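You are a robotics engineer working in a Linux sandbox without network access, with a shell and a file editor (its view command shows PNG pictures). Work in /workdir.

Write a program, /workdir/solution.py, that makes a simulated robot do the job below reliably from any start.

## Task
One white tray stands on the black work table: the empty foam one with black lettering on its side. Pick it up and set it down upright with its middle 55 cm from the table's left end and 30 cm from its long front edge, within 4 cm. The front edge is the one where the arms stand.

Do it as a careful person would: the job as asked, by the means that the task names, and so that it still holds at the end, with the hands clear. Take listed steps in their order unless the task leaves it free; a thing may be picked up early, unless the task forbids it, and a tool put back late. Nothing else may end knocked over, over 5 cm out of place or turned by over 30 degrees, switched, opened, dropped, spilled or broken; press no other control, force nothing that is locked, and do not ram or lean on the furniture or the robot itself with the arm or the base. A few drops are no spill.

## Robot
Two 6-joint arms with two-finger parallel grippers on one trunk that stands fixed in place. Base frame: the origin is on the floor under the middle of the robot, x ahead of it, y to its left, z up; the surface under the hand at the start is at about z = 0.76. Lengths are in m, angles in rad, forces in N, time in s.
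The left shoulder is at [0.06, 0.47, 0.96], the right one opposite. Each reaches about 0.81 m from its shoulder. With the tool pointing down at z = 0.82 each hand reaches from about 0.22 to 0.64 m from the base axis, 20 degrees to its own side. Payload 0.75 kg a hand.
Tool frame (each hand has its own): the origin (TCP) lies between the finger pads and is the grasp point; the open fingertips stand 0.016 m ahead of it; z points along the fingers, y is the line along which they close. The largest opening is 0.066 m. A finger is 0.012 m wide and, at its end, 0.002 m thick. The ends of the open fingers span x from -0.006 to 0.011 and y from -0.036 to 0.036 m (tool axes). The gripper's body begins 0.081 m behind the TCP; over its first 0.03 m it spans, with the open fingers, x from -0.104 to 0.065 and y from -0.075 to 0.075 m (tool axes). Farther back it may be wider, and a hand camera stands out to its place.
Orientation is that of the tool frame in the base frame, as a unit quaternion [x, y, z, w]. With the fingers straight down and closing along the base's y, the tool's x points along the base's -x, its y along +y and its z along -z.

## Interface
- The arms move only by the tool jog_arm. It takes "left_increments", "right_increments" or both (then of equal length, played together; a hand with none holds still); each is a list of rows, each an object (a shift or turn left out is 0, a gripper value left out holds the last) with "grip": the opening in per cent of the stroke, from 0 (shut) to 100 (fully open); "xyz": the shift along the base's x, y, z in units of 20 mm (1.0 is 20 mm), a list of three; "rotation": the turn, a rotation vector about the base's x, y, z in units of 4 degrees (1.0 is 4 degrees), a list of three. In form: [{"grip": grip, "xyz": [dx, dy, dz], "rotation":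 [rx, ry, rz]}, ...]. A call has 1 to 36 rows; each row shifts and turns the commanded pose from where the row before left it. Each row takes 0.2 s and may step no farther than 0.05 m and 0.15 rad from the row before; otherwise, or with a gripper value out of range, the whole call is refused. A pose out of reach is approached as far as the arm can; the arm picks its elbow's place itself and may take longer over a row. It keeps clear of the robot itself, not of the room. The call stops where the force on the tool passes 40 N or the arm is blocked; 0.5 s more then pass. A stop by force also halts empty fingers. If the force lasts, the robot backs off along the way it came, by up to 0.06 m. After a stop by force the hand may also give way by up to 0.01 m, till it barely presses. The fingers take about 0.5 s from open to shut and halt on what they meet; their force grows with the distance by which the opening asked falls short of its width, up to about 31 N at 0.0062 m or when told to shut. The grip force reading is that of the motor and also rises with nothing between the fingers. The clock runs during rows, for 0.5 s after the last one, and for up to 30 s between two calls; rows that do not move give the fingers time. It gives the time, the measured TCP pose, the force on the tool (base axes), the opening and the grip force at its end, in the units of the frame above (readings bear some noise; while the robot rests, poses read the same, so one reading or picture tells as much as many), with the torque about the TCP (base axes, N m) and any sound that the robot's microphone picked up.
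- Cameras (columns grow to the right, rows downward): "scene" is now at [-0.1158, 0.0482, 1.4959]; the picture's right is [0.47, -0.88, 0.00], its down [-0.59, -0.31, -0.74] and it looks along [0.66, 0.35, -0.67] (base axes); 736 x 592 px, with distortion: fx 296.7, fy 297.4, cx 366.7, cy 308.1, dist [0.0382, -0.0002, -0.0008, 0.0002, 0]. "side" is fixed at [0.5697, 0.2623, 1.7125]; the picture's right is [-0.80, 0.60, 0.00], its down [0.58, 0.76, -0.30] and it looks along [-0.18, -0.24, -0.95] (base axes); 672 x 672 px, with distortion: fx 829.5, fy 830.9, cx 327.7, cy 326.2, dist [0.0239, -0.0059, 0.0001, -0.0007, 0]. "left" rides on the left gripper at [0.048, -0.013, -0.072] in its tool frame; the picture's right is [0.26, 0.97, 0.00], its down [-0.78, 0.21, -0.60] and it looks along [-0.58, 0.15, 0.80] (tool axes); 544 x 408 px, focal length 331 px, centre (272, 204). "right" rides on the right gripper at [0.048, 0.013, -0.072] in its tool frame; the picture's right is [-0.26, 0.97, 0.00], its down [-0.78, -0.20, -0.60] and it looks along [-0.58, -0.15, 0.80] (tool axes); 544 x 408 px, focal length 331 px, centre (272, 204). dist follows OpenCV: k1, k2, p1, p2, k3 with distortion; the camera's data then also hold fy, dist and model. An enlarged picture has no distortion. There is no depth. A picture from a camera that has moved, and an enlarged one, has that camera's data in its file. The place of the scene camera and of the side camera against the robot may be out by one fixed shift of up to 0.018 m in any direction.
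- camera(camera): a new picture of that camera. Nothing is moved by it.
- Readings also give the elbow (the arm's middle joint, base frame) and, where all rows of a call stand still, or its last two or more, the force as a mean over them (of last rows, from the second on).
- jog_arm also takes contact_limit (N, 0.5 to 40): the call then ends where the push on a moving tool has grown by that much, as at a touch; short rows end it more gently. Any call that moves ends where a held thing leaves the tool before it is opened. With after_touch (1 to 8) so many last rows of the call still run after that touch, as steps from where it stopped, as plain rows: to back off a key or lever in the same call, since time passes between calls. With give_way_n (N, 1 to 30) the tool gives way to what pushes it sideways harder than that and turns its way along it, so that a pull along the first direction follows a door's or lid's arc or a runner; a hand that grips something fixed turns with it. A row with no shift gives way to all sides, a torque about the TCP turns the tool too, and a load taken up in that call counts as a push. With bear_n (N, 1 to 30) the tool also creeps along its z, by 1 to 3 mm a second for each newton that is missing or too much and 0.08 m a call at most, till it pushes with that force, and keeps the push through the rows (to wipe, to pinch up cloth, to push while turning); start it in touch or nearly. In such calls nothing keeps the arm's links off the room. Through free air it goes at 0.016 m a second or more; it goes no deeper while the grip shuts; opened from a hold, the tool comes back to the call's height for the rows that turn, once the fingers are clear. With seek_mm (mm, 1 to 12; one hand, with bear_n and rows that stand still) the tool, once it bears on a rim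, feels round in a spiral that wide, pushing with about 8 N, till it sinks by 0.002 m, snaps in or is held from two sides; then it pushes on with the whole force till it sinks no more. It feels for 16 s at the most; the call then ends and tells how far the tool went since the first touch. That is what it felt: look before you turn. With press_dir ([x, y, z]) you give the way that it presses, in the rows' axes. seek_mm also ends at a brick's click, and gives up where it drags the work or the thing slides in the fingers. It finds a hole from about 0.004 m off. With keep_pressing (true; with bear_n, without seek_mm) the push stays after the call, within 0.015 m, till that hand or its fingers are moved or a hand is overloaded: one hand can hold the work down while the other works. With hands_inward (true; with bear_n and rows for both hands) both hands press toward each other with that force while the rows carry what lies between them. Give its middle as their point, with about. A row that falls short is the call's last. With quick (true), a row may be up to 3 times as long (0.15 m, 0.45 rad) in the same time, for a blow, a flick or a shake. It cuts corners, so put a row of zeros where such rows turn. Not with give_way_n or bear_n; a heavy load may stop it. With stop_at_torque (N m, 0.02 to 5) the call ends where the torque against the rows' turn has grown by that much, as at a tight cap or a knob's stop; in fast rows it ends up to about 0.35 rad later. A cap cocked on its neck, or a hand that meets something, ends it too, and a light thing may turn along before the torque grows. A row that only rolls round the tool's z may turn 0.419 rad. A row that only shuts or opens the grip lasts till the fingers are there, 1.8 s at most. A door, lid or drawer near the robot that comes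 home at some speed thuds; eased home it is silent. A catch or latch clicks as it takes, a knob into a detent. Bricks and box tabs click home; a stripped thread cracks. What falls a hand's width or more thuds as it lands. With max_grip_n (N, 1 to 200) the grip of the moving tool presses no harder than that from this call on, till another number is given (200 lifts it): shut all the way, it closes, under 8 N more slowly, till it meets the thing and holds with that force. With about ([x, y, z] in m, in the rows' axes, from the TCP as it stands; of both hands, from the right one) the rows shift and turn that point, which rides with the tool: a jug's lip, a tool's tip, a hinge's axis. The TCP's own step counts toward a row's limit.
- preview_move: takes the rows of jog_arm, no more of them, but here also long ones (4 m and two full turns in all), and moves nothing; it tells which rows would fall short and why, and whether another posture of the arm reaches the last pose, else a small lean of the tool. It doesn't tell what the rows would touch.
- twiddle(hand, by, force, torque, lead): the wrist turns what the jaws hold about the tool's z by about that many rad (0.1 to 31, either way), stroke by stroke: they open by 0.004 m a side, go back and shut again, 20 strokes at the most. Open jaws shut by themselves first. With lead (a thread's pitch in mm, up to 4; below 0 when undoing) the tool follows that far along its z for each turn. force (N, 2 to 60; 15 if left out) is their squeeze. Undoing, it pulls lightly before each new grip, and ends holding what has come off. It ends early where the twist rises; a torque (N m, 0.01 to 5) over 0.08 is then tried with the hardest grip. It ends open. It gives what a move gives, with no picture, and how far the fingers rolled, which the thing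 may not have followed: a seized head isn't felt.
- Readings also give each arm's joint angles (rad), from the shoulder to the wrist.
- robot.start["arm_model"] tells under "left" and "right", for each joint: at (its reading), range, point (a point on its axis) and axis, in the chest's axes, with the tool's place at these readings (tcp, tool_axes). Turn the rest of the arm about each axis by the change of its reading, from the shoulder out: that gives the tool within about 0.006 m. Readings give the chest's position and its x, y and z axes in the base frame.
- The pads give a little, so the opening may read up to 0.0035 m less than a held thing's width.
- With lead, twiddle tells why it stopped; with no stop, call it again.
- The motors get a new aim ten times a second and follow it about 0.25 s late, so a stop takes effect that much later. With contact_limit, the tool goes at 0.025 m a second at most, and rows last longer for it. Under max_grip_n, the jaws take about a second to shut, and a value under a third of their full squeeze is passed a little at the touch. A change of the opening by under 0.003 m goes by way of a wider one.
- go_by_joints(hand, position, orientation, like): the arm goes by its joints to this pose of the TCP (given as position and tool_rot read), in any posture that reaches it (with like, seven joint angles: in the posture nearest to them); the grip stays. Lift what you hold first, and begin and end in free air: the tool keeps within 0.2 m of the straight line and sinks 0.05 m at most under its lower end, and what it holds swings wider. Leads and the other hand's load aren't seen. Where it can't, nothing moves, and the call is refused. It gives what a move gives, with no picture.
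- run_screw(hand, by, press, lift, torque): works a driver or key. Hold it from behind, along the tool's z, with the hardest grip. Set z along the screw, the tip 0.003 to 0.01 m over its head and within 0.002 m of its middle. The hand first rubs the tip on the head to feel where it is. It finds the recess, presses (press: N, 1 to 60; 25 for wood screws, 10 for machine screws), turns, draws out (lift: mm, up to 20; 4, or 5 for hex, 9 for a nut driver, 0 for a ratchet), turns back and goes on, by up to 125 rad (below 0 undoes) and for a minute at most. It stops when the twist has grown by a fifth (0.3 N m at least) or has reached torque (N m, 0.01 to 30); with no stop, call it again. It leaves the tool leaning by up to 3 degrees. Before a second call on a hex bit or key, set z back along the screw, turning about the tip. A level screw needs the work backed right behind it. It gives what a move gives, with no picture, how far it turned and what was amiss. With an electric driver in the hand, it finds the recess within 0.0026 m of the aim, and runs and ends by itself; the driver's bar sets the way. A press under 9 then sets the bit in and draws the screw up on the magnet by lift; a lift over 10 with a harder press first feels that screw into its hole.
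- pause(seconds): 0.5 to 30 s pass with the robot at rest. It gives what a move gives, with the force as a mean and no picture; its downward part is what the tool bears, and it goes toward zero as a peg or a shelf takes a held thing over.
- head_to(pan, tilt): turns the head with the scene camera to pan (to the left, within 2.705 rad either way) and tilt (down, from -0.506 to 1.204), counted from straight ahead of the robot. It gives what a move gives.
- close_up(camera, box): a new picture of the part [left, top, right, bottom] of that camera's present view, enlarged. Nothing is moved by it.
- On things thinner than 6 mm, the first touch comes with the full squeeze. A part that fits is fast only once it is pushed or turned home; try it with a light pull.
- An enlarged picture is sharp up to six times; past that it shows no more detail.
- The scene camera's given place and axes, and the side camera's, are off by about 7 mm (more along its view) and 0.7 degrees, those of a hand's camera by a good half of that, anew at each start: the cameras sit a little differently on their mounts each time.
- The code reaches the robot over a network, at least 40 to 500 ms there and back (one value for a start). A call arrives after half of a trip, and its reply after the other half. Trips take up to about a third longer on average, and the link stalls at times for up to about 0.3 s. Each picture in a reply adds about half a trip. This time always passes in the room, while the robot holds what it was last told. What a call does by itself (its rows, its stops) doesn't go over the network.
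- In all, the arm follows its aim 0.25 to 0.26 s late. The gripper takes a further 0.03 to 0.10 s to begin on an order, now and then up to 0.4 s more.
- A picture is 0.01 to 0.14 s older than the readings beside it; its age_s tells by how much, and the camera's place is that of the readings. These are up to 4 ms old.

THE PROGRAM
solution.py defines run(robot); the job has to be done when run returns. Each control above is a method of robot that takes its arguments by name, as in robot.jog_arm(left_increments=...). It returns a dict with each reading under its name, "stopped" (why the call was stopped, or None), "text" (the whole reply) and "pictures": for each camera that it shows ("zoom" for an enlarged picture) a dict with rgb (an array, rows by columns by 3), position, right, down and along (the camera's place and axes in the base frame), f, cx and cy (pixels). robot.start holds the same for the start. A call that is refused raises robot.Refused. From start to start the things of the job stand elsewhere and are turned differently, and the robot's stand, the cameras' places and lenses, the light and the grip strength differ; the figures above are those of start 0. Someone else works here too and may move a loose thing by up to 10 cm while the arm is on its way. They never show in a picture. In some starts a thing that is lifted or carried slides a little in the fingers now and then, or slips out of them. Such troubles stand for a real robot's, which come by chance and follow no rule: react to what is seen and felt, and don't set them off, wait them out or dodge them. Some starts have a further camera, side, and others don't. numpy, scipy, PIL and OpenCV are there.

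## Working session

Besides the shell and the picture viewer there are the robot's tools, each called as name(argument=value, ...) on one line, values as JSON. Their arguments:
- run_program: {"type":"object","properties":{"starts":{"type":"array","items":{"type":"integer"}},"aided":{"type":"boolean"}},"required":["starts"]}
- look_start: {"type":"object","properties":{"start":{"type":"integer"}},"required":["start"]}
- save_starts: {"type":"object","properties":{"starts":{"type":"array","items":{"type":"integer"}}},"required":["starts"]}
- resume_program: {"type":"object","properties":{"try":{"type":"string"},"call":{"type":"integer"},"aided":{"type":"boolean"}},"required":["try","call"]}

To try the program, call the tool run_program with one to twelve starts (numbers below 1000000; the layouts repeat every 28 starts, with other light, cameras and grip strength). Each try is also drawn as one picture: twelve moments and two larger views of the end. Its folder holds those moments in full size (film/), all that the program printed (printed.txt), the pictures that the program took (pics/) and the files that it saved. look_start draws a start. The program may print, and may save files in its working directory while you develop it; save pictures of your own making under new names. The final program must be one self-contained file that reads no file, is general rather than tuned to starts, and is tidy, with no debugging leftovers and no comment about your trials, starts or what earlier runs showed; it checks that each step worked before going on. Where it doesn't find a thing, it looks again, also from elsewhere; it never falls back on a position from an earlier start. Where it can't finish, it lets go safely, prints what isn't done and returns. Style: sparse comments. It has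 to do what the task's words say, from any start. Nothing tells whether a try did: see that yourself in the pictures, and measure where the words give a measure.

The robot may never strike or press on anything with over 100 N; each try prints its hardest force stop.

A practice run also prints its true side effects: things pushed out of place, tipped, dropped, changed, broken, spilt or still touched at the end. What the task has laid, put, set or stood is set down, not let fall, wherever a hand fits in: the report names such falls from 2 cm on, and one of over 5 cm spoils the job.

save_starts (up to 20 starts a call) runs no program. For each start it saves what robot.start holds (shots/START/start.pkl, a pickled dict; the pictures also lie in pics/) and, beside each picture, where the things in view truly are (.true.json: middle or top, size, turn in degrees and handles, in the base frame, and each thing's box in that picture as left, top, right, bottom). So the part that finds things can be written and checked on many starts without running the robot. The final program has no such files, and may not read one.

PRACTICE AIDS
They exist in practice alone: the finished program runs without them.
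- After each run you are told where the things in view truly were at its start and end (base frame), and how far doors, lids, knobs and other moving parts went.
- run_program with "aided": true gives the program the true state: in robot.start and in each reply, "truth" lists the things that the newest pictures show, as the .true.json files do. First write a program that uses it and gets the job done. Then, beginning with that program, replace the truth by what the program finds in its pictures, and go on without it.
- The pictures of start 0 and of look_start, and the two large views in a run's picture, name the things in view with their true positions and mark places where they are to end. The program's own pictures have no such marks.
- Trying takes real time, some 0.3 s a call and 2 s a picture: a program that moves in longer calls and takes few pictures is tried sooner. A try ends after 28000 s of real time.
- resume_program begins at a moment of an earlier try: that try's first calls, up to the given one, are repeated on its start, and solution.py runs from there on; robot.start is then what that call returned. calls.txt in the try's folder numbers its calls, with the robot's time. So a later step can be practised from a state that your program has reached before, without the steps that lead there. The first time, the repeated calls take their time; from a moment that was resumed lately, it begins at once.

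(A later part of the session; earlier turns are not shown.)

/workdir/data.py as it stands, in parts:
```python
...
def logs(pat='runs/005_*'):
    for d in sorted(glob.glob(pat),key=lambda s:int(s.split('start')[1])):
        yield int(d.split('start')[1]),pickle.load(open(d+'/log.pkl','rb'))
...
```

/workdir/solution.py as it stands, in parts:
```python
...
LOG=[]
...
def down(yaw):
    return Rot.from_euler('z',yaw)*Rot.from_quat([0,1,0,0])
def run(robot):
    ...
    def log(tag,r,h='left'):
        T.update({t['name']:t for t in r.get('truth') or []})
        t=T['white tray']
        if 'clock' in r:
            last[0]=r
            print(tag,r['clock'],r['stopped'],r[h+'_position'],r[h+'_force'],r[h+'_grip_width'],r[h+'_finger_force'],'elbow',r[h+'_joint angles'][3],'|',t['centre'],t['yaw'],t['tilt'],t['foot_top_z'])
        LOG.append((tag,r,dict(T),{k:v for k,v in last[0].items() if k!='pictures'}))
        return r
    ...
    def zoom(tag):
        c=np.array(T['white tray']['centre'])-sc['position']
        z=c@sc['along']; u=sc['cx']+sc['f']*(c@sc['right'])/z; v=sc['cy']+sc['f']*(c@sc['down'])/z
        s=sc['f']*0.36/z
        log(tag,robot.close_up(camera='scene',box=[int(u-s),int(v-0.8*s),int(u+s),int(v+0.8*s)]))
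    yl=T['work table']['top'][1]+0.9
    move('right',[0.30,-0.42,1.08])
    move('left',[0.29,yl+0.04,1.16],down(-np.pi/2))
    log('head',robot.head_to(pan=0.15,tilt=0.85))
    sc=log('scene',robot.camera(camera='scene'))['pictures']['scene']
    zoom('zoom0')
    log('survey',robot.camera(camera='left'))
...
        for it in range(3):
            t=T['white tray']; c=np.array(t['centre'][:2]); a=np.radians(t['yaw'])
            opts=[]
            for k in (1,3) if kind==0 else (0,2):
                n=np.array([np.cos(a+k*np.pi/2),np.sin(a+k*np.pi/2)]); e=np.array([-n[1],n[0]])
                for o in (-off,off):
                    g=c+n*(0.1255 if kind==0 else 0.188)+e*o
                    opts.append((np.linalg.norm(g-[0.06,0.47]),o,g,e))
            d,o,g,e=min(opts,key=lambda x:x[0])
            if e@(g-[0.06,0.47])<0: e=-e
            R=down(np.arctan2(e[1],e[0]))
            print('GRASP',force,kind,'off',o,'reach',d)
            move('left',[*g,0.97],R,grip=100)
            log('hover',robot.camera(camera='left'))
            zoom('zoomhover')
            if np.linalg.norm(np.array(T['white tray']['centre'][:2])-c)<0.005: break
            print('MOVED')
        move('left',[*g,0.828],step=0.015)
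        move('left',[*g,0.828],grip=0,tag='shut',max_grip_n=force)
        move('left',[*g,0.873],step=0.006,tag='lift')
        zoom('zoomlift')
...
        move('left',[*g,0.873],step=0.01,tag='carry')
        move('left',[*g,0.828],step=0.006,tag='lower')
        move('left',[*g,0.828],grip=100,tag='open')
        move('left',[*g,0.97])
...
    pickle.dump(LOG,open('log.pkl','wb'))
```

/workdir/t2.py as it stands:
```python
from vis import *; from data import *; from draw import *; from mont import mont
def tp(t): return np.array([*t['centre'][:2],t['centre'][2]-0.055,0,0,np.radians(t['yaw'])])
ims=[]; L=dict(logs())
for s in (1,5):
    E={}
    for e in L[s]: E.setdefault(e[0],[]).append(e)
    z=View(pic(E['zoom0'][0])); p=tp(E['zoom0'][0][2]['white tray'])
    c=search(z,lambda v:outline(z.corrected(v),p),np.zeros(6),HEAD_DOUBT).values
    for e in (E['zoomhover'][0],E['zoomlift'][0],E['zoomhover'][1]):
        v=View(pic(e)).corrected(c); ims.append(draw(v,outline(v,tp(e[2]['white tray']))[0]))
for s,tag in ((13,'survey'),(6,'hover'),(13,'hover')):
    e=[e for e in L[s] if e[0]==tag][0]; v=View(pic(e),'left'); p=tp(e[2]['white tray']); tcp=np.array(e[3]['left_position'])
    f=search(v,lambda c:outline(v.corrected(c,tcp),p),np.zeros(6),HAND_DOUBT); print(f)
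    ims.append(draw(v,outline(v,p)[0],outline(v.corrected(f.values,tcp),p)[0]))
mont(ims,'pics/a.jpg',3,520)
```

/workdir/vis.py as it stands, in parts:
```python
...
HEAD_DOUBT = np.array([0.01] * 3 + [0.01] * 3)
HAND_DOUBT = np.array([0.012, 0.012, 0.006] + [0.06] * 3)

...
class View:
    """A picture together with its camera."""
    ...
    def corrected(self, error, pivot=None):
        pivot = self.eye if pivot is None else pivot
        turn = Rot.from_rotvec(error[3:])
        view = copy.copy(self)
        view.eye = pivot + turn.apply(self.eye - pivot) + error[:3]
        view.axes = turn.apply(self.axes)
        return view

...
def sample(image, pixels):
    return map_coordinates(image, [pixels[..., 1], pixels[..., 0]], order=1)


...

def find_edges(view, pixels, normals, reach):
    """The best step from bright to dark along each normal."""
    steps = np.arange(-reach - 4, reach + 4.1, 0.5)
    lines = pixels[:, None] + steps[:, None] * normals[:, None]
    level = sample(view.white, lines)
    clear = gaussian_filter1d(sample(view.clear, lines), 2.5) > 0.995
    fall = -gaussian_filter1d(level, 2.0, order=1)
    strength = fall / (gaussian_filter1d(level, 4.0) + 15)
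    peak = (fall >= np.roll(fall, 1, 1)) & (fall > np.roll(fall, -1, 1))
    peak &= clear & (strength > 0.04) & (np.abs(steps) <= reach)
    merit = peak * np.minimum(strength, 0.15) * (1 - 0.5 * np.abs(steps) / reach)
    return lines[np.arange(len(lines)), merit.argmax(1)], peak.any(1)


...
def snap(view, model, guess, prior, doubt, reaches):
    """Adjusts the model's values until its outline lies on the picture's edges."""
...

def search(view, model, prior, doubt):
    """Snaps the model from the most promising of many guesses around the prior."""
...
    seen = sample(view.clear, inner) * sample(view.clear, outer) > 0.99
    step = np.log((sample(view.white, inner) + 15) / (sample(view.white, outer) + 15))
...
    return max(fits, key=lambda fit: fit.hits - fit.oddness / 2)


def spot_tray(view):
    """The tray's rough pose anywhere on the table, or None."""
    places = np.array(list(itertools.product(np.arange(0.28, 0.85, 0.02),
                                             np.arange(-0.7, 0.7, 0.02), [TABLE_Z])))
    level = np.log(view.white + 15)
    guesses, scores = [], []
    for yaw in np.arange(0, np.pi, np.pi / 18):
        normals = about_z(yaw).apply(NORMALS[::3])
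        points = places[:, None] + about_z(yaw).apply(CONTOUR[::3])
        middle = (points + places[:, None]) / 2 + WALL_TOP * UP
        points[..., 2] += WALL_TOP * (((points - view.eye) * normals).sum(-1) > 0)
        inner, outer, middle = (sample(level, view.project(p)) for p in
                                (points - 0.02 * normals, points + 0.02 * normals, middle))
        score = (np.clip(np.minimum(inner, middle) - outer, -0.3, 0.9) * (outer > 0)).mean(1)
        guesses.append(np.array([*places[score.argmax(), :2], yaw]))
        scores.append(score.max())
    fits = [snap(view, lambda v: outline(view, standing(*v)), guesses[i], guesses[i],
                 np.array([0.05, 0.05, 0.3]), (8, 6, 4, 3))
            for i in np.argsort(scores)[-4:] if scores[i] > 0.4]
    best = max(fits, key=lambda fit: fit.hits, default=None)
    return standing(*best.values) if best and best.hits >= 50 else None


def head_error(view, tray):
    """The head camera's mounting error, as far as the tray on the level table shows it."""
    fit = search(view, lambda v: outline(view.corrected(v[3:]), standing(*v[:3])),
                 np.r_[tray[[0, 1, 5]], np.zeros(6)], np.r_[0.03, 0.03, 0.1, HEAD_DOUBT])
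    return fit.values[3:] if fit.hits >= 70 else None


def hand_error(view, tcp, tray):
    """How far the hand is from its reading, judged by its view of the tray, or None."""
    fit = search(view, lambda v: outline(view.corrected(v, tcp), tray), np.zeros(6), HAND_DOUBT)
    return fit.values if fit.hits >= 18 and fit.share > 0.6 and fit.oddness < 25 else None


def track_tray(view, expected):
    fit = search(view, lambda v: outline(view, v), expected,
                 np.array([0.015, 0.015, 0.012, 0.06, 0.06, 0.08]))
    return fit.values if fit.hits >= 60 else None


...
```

View /workdir/pics/a.jpg

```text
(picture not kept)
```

```bash
cd /workdir; python3 - <<'E'
s=open('solution.py').read()
s=s.replace("LOG=[]\n","LOG=[]\nimport builtins\ndef print(*a):\n    with open('out.txt','a') as f: builtins.print(*a,file=f)\n")
s=s.replace("for kind in (0,1):","for kind,force,off in ((0,8,0.0),(1,8,0.0),(0,12,0.05),(1,12,0.03),(1,16,0.03)):")
s=s.replace("                off=[0,0.05,0.1][int(c[0]*1000)%3]*(1 if kind==0 else 0.6)\n","")
s=s.replace("print('GRASP',kind,","print('GRASP',force,kind,")
s=s.replace("grip=0,tag='shut')","grip=0,tag='shut',max_grip_n=force)")
s=s.replace("0.835","0.828").replace("0.885","0.873").replace("g=g+[-0.01,-0.05]","g=g+[0,-0.04 if kind==0 else 0.03]")
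s=s.replace("        log('held',robot.camera(camera='left'))\n","")
s=s.replace("    pickle.dump","    zoom('zoomend')\n    pickle.dump")
open('solution.py','w').write(s)
v=open('vis.py').read()
a=v.index('def contrast'); b=v.index('def find_edges'); v=v[:a]+v[b:]
a=v.index('def search'); b=v.index('def spot_tray')
v=v[:a]+'''def search(view, model, prior, doubt):
    """Snaps the model from the most promising of many guesses around the prior."""
    pixels, normals = model(prior)
    near = (np.abs(pixels / view.white.shape[::-1] - 0.5) < 0.7).all(1)
    slope = np.array([(model(prior + 1e-4 * d)[0] - pixels) / 1e-4 for d in np.diag(doubt)])
    draws = np.random.default_rng(0).normal(0, 1.3, (5000, len(prior)))
    trials = pixels[near] + np.tensordot(draws, slope[:, near], 1)
    inner, outer = trials - 10 * normals[near], trials + 10 * normals[near]
    seen = sample(view.clear, inner) * sample(view.clear, outer) > 0.99
    step = np.log((sample(view.white, inner) + 15) / (sample(view.white, outer) + 15))
    scores = (np.clip(step, -0.3, 0.6) * seen).sum(1)
    fits = [snap(view, model, prior + draw * doubt, prior, doubt, (24, 16, 8, 4, 3))
            for draw in [0, *draws[np.argsort(scores)[-7:]]]]
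    return max(fits, key=lambda fit: fit.hits - fit.oddness / 2)


'''+v[b:]
v=v.replace("[0.045] * 3","[0.06] * 3")
open('vis.py','w').write(v)
E
python3 t2.py
```

```text
Fit(values=array([ 0.00051928,  0.00503087, -0.0019755 ,  0.10861804,  0.04219371,
        0.09779348]), hits=np.int64(62), share=np.float64(0.8985507246376812), oddness=np.float64(6.7143041126144425))
Fit(values=array([-0.0019252 , -0.00118519,  0.00010086, -0.00938733,  0.09032489,
        0.02358255]), hits=np.int64(34), share=np.float64(0.9714285714285714), oddness=np.float64(2.4810106647562904))
Fit(values=array([ 0.00216774,  0.00767455, -0.00323968,  0.11769197,  0.01624053,
        0.05700154]), hits=np.int64(33), share=np.float64(0.9705882352941176), oddness=np.float64(5.556619163331067))
```

run_program(starts=[4,5,6,13,14,16,18,19], aided=true)

```text
start 4: the program ran to its end; ended at 102 s after 62 calls; force stops 0; side effects: none; picture: runs/006_start4/film.png
truly, at the start (base frame, m): white tray middle [0.481, 0.183, 0.815], turned 101.0 degrees; work table top [0.55, -0.5, 0.76], turned -90.0 degrees
truly, at the end (base frame, m): white tray middle [0.467, 0.183, 0.815], turned 94.0 degrees; work table top [0.55, -0.5, 0.76], turned -90.0 degrees; lid middle [0.77, 0.309, 0.923], turned -90.0 degrees; rinse water bottle middle [0.77, 0.309, 0.844], turned -90.0 degrees

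start 5: the program ran to its end; ended at 106 s after 62 calls; force stops 0; side effects: none; picture: runs/006_start5/film.png
truly, at the start (base frame, m): white tray middle [0.406, 0.176, 0.815], turned 88.0 degrees; work table top [0.55, -0.5, 0.76], turned -90.0 degrees; rinse water bottle middle [0.743, 0.25, 0.844], turned -90.0 degrees; lid middle [0.763, 0.04, 0.923], turned -110.0 degrees; ink bottle middle [0.763, 0.04, 0.844], turned -110.0 degrees
truly, at the end (base frame, m): white tray middle [0.423, 0.201, 0.815], turned 93.0 degrees; work table top [0.55, -0.5, 0.76], turned -90.0 degrees; lid middle [0.743, 0.25, 0.923], turned -90.0 degrees; rinse water bottle middle [0.743, 0.25, 0.844], turned -90.0 degrees

start 6: the program ran to its end; ended at 107 s after 62 calls; force stops 0; side effects: none; picture: runs/006_start6/film.png
truly, at the start (base frame, m): white tray middle [0.465, 0.099, 0.815], turned -86.0 degrees; work table top [0.6, -0.55, 0.76], turned -90.0 degrees
truly, at the end (base frame, m): white tray middle [0.498, 0.14, 0.815], turned -71.0 degrees; work table top [0.6, -0.55, 0.76], turned -90.0 degrees; lid middle [0.82, 0.273, 0.923], turned -90.0 degrees; rinse water bottle middle [0.82, 0.273, 0.844], turned -90.0 degrees
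truly, parts that move: spray bottle trigger turns from 0 (shut) to 20 (open) degrees: -0 at the start, -0 to -0 on the way, -0 at the end

start 13: the program ran to its end; ended at 128 s after 62 calls; force stops 0; side effects: none; picture: runs/006_start13/film.png
truly, at the start (base frame, m): white tray middle [0.599, 0.177, 0.815], turned 99.0 degrees; work table top [0.6, -0.5, 0.76], turned -90.0 degrees
truly, at the end (base frame, m): white tray middle [0.618, 0.213, 0.815], turned 106.0 degrees; work table top [0.6, -0.5, 0.76], turned -90.0 degrees; lid middle [0.82, 0.339, 0.923], turned -90.0 degrees; rinse water bottle middle [0.82, 0.339, 0.844], turned -90.0 degrees; lid middle [0.84, 0.129, 0.923], turned -110.0 degrees; ink bottle middle [0.84, 0.129, 0.844], turned -110.0 degrees

start 14: the program ran to its end; ended at 110 s after 62 calls; force stops 0; side effects: none; picture: runs/006_start14/film.png
truly, at the start (base frame, m): white tray middle [0.43, 0.182, 0.815], turned 163.0 degrees; work table top [0.55, -0.5, 0.76], turned -90.0 degrees
truly, at the end (base frame, m): white tray middle [0.426, 0.188, 0.815], turned 164.0 degrees; work table top [0.55, -0.5, 0.76], turned -90.0 degrees

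start 16: the program ran to its end; ended at 113 s after 62 calls; force stops 0; side effects: none; picture: runs/006_start16/film.png
truly, at the start (base frame, m): white tray middle [0.401, 0.175, 0.815], turned -81.0 degrees; work table top [0.55, -0.5, 0.76], turned -90.0 degrees
truly, at the end (base frame, m): white tray middle [0.416, 0.173, 0.815], turned -73.0 degrees; work table top [0.55, -0.5, 0.76], turned -90.0 degrees; spray bottle trigger middle [0.53, -0.711, 0.985], turned to -0.0 degrees (shut 0.0, open 20.0); lid middle [0.77, 0.361, 0.923], turned -90.0 degrees
truly, parts that move: spray bottle trigger turns from 0 (shut) to 20 (open) degrees: -0 at the start, -0 to -0 on the way, -0 at the end

start 18: the program ran to its end; ended at 132 s after 62 calls; force stops 0; side effects: none; picture: runs/006_start18/film.png
truly, at the start (base frame, m): white tray middle [0.465, 0.145, 0.815], turned -6.0 degrees; work table top [0.55, -0.5, 0.76], turned -90.0 degrees
truly, at the end (base frame, m): white tray middle [0.466, 0.153, 0.815], turned -11.0 degrees; work table top [0.55, -0.5, 0.76], turned -90.0 degrees; spray bottle trigger middle [0.53, -0.711, 0.985], turned to -0.0 degrees (shut 0.0, open 20.0)
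truly, parts that move: spray bottle trigger turns from 0 (shut) to 20 (open) degrees: -0 at the start, -0 to -0 on the way, -0 at the end

start 19: the program ran to its end; ended at 102 s after 62 calls; force stops 0; side effects: none; picture: runs/006_start19/film.png
truly, at the start (base frame, m): white tray middle [0.433, 0.159, 0.815], turned -79.0 degrees; work table top [0.55, -0.5, 0.76], turned -90.0 degrees
truly, at the end (base frame, m): white tray middle [0.449, 0.185, 0.815], turned -72.0 degrees; work table top [0.55, -0.5, 0.76], turned -90.0 degrees; lid middle [0.77, 0.351, 0.923], turned -90.0 degrees; rinse water bottle middle [0.77, 0.351, 0.844], turned -90.0 degrees
truly, parts that move: spray bottle trigger turns from 0 (shut) to 20 (open) degrees: -0 at the start, -0 to -0 on the way, -0 at the end
```

```bash
cd /workdir; grep -c MOVED runs/006_*/out.txt | tr '\n' ' '; grep -h stopped runs/006_*/out.txt | cut -c1-200; cat > t3.py <<'E'
from vis import *; from data import *
np.set_printoptions(precision=0,suppress=True,linewidth=200)
def tp(t): return np.array([*t['centre'][:2],t['centre'][2]-0.055,0,0,np.radians(t['yaw'])])
def I(a): return None if a is None else ' '.join('%d'%round(x) for x in a)
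def err(p,t):
    if p is None: return None
    d=p-tp(t); d[5]=(d[5]+np.pi/2)%np.pi-np.pi/2; return I(np.r_[d[:3]*1000,np.degrees(d[3:])])
for s,l in logs('runs/006_*'):
    z=[e for e in l if e[0]=='zoom0'][0]; he=head_error(View(pic(z)),tp(z[2]['white tray'])); print('start',s)
    for e in l:
        t=e[2]['white tray']; k=e[0].split()[0]
        if k=='hover':
            c=hand_error(View(pic(e),'left'),np.array(e[3]['left_position']),tp(t)); print(' hand[',None if c is None else I(np.r_[c[:3]*1000,np.degrees(c[3:])]),end='] ')
        if k in('zoomhover','zoomlift','zoomend'): print(k[4:],'[',err(track_tray(View(pic(e)).corrected(he),tp(t)),t),end='] ')
        if k=='shut': print('w',e[1]['left_grip_width'],e[1]['left_finger_force'],end=' ')
        if k=='lift': print('up',round(t['centre'][2]-.815,3),t['tilt'],end=' ')
        if k=='carry': print('carry',round(t['centre'][2]-.815,3),t['tilt'],e[1]['left_grip_width'])
    print()
E
python3 t3.py
```

```text
runs/006_start13/out.txt:0 runs/006_start14/out.txt:0 runs/006_start16/out.txt:0 runs/006_start18/out.txt:0 runs/006_start19/out.txt:0 runs/006_start4/out.txt:0 runs/006_start5/out.txt:0 runs/006_start6/out.txt:0 start 4
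 hand[ 0 4 -1 2 -1 -2] hover [ -2 -6 0 0 0 1] w 0.0239 6.7 up 0.023 2 lift [ -5 -6 0 0 2 0] carry 0.04 2 0.0236
 hand[ -2 1 -1 1 1 -1] hover [ -1 -6 0 0 0 0] w 0.0236 6.2 up 0.014 4 lift [ 2 0 -5 4 0 1] carry 0.017 4 0.0236
 hand[ 1 3 -1 2 -1 -2] hover [ -2 -7 0 0 0 1] w 0.0236 10.2 up 0.025 2 lift [ -4 -6 0 0 2 1] carry 0.041 1 0.0232
 hand[ -1 1 0 1 1 -1] hover [ -1 -6 0 0 0 1] w 0.0232 10.2 up 0.017 4 lift [ 3 0 -6 3 1 1] carry 0.023 3 0.0232
 hand[ 0 1 0 1 1 -2] hover [ -2 -6 0 0 0 1] w 0.0232 15.9 up 0.022 3 lift [ 4 1 -9 2 0 0] carry 0.027 2 0.0232
end [ -2 -6 0 0 0 1] 
start 5
 hand[ 0 6 -2 3 1 1] hover [ 2 7 0 0 0 0] w 0.0238 8.4 up 0.022 4 lift [ -2 8 -1 0 5 0] carry 0.035 3 0.0235
 hand[ -6 2 -2 1 2 1] hover [ 2 7 0 0 0 0] w 0.0235 6.9 up 0.026 2 lift [ 7 12 -5 1 -1 0] carry 0.031 1 0.0235
 hand[ 0 4 -2 3 1 1] hover [ 2 8 1 0 0 0] w 0.0238 9.9 up 0.02 5 lift [ -3 9 -1 2 5 0] carry 0.031 4 0.0235
 hand[ -6 3 -2 1 3 1] hover [ 2 7 0 0 0 0] w 0.0235 9.7 up 0.027 2 lift [ 7 13 -6 1 -1 0] carry 0.033 1 0.0235
 hand[ -6 2 -2 1 3 1] hover [ 2 7 0 0 0 0] w 0.0231 15.0 up 0.029 1 lift [ 8 14 -8 0 -1 1] carry 0.035 0 0.0231
end [ 2 7 0 0 0 0] 
start 6
 hand[ -2 -1 0 -1 5 1] hover [ 1 -4 0 0 0 0] w 0.0257 4.8 up 0.012 6 lift [ -5 -5 -1 -1 5 0] carry 0.021 9 0.0235
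 hand[ -8 -1 -2 -1 3 2] hover [ 1 -4 0 0 0 -1] w 0.0244 7.4 up 0.013 4 lift [ 5 3 -5 4 -1 0] carry 0.019 4 0.0242
 hand[ -1 -1 0 -1 6 2] hover [ 1 -3 0 0 0 0] w 0.0251 10.0 up 0.014 6 lift [ -6 -5 -1 -2 6 0] carry 0.025 8 0.0234
 hand[ -8 0 -2 -1 3 2] hover [ 1 -4 0 0 0 0] w 0.0241 9.5 up 0.023 2 lift [ 6 2 -6 3 -2 0] carry 0.028 2 0.0235
 hand[ -8 -1 -2 -1 3 2] hover [ 1 -4 0 0 0 -1] w 0.0239 15.4 up 0.026 1 lift [ 7 2 -8 2 -1 0] carry 0.032 1 0.0233
end [ 1 -4 0 0 0 -1] 
start 13
 hand[ -1 11 -4 6 -1 4] hover [ 6 10 -1 0 0 0] w 0.0238 7.5 up 0.016 2 lift [ 4 11 -1 2 2 0] carry 0.042 1 0.0235
 hand[ -3 10 0 2 1 4] hover [ 6 9 -1 0 0 0] w 0.026 5.2 up 0.012 4 lift [ 11 16 -5 4 0 0] carry 0.014 4 0.0243
 hand[ 2 10 -4 7 0 3] hover [ 6 10 -1 0 0 0] w 0.0235 9.7 up 0.014 3 lift [ 2 12 -1 2 3 0] carry 0.041 2 0.0235
 hand[ -3 10 0 2 0 4] hover [ 6 10 -1 0 0 0] w 0.0255 9.6 up 0.012 4 lift [ 11 17 -6 4 0 1] carry 0.015 5 0.024
 hand[ -3 9 0 2 0 4] hover [ 6 10 -1 0 0 0] w 0.025 15.5 up 0.012 4 lift [ 14 19 -9 5 -1 0] carry 0.014 4 0.0235
end [ 6 9 -1 0 0 0] 
start 14
 hand[ -2 -9 0 -2 0 0] hover [ -18 5 0 0 0 0] w 0.024 7.8 up 0.028 1 lift [ -15 7 -5 0 1 0] carry 0.045 1 0.0238
 hand[ -6 -4 1 -2 0 -1] hover [ -18 5 -1 0 0 0] w 0.0235 8.3 up 0.022 3 lift [ -22 7 -1 1 3 0] carry 0.028 3 0.0235
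 hand[ -2 -9 0 -2 0 0] hover [ -18 4 0 0 0 0] w 0.0238 9.7 up 0.03 1 lift [ -14 7 -5 -1 0 0] carry 0.044 1 0.0235
 hand[ -4 -3 1 -2 0 -1] hover [ -18 5 -1 0 0 0] w 0.0235 10.0 up 0.024 3 lift [ -21 6 -2 1 3 0] carry 0.031 2 0.0232
 hand[ -6 -4 1 -2 0 0] hover [ -17 5 -1 0 0 0] w 0.0232 15.1 up 0.029 1 lift [ -20 7 -2 1 2 0] carry 0.033 1 0.0232
end [ -18 5 -1 0 0 0] 
start 16
 hand[ -8 -5 1 -2 -2 1] hover [ 1 7 0 0 0 0] w 0.0236 7.3 up 0.019 4 lift [ -3 8 -1 1 4 0] carry 0.031 3 0.0239
 hand[ 5 -5 0 -1 -2 2] hover [ 1 7 0 0 0 0] w 0.0239 6.9 up 0.025 2 lift [ 4 13 -4 2 -1 0] carry 0.031 2 0.0239
 hand[ -6 -4 1 -2 -2 1] hover [ 1 8 0 0 0 0] w 0.0236 9.6 up 0.001 0 lift [ 0 7 -1 -1 1 -1] carry 0.012 1 0.0232
 hand[ 4 -7 0 -1 -1 2] hover [ 1 7 0 0 0 0] w 0.0236 9.7 up 0.02 0 lift [ 5 12 -6 1 -1 1] carry 0.026 0 0.0232
 hand[ 4 -5 1 -1 -2 2] hover [ 1 7 0 0 0 0] w 0.0232 15.9 up 0.033 0 lift [ 6 14 -8 1 -1 0] carry 0.039 0 0.0232
end [ 1 8 0 0 0 0] 
start 18
 hand[ -8 7 -3 1 5 -1] hover [ 4 2 0 0 0 0] w 0.0237 5.7 up 0.021 2 lift [ 7 6 -3 1 0 0] carry 0.04 2 0.0237
 hand[ 6 12 -4 5 3 -1] hover [ 5 2 0 0 0 0] w 0.0241 7.7 up 0.013 4 lift [ -1 3 1 1 5 1] carry 0.016 5 0.0237
 hand[ -6 7 -3 1 5 -1] hover [ 4 3 0 0 0 0] w 0.0234 9.8 up 0.023 2 lift [ 8 6 -5 1 1 0] carry 0.04 1 0.0234
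 hand[ 6 10 -4 5 3 -1] hover [ 5 2 1 0 0 0] w 0.0239 10.1 up 0.015 5 lift [ 0 3 -1 1 6 0] carry 0.017 5 0.0234
 hand[ 5 10 -3 5 3 -1] hover [ 5 2 0 0 0 0] w 0.0237 15.0 up 0.015 5 lift [ -1 4 -1 1 6 0] carry 0.017 5 0.0231
end [ 4 3 0 0 0 1] 
start 19
 hand[ 3 3 -1 1 0 2] hover [ -2 10 0 0 0 1] w 0.0235 6.7 up 0.023 2 lift [ -5 10 -1 0 3 0] carry 0.038 2 0.0235
 hand[ -1 3 0 1 0 2] hover [ -2 10 -1 0 0 0] w 0.0238 6.8 up 0.015 5 lift [ 1 17 -5 5 0 1] carry 0.017 5 0.024
 hand[ 3 3 -1 2 0 2] hover [ -1 11 -1 0 0 0] w 0.0235 11.0 up 0.021 3 lift [ -5 11 -1 1 3 0] carry 0.038 1 0.0233
 hand[ -1 3 0 1 0 2] hover [ -1 10 -1 0 0 0] w 0.0235 10.8 up 0.02 3 lift [ 2 17 -7 4 -1 0] carry 0.026 3 0.0233
 hand[ 0 3 0 1 0 2] hover [ -2 10 -1 0 0 0] w 0.0233 14.5 up 0.022 2 lift [ 3 18 -9 3 -1 1] carry 0.029 2 0.023
end [ -2 11 0 0 0 0] 
```

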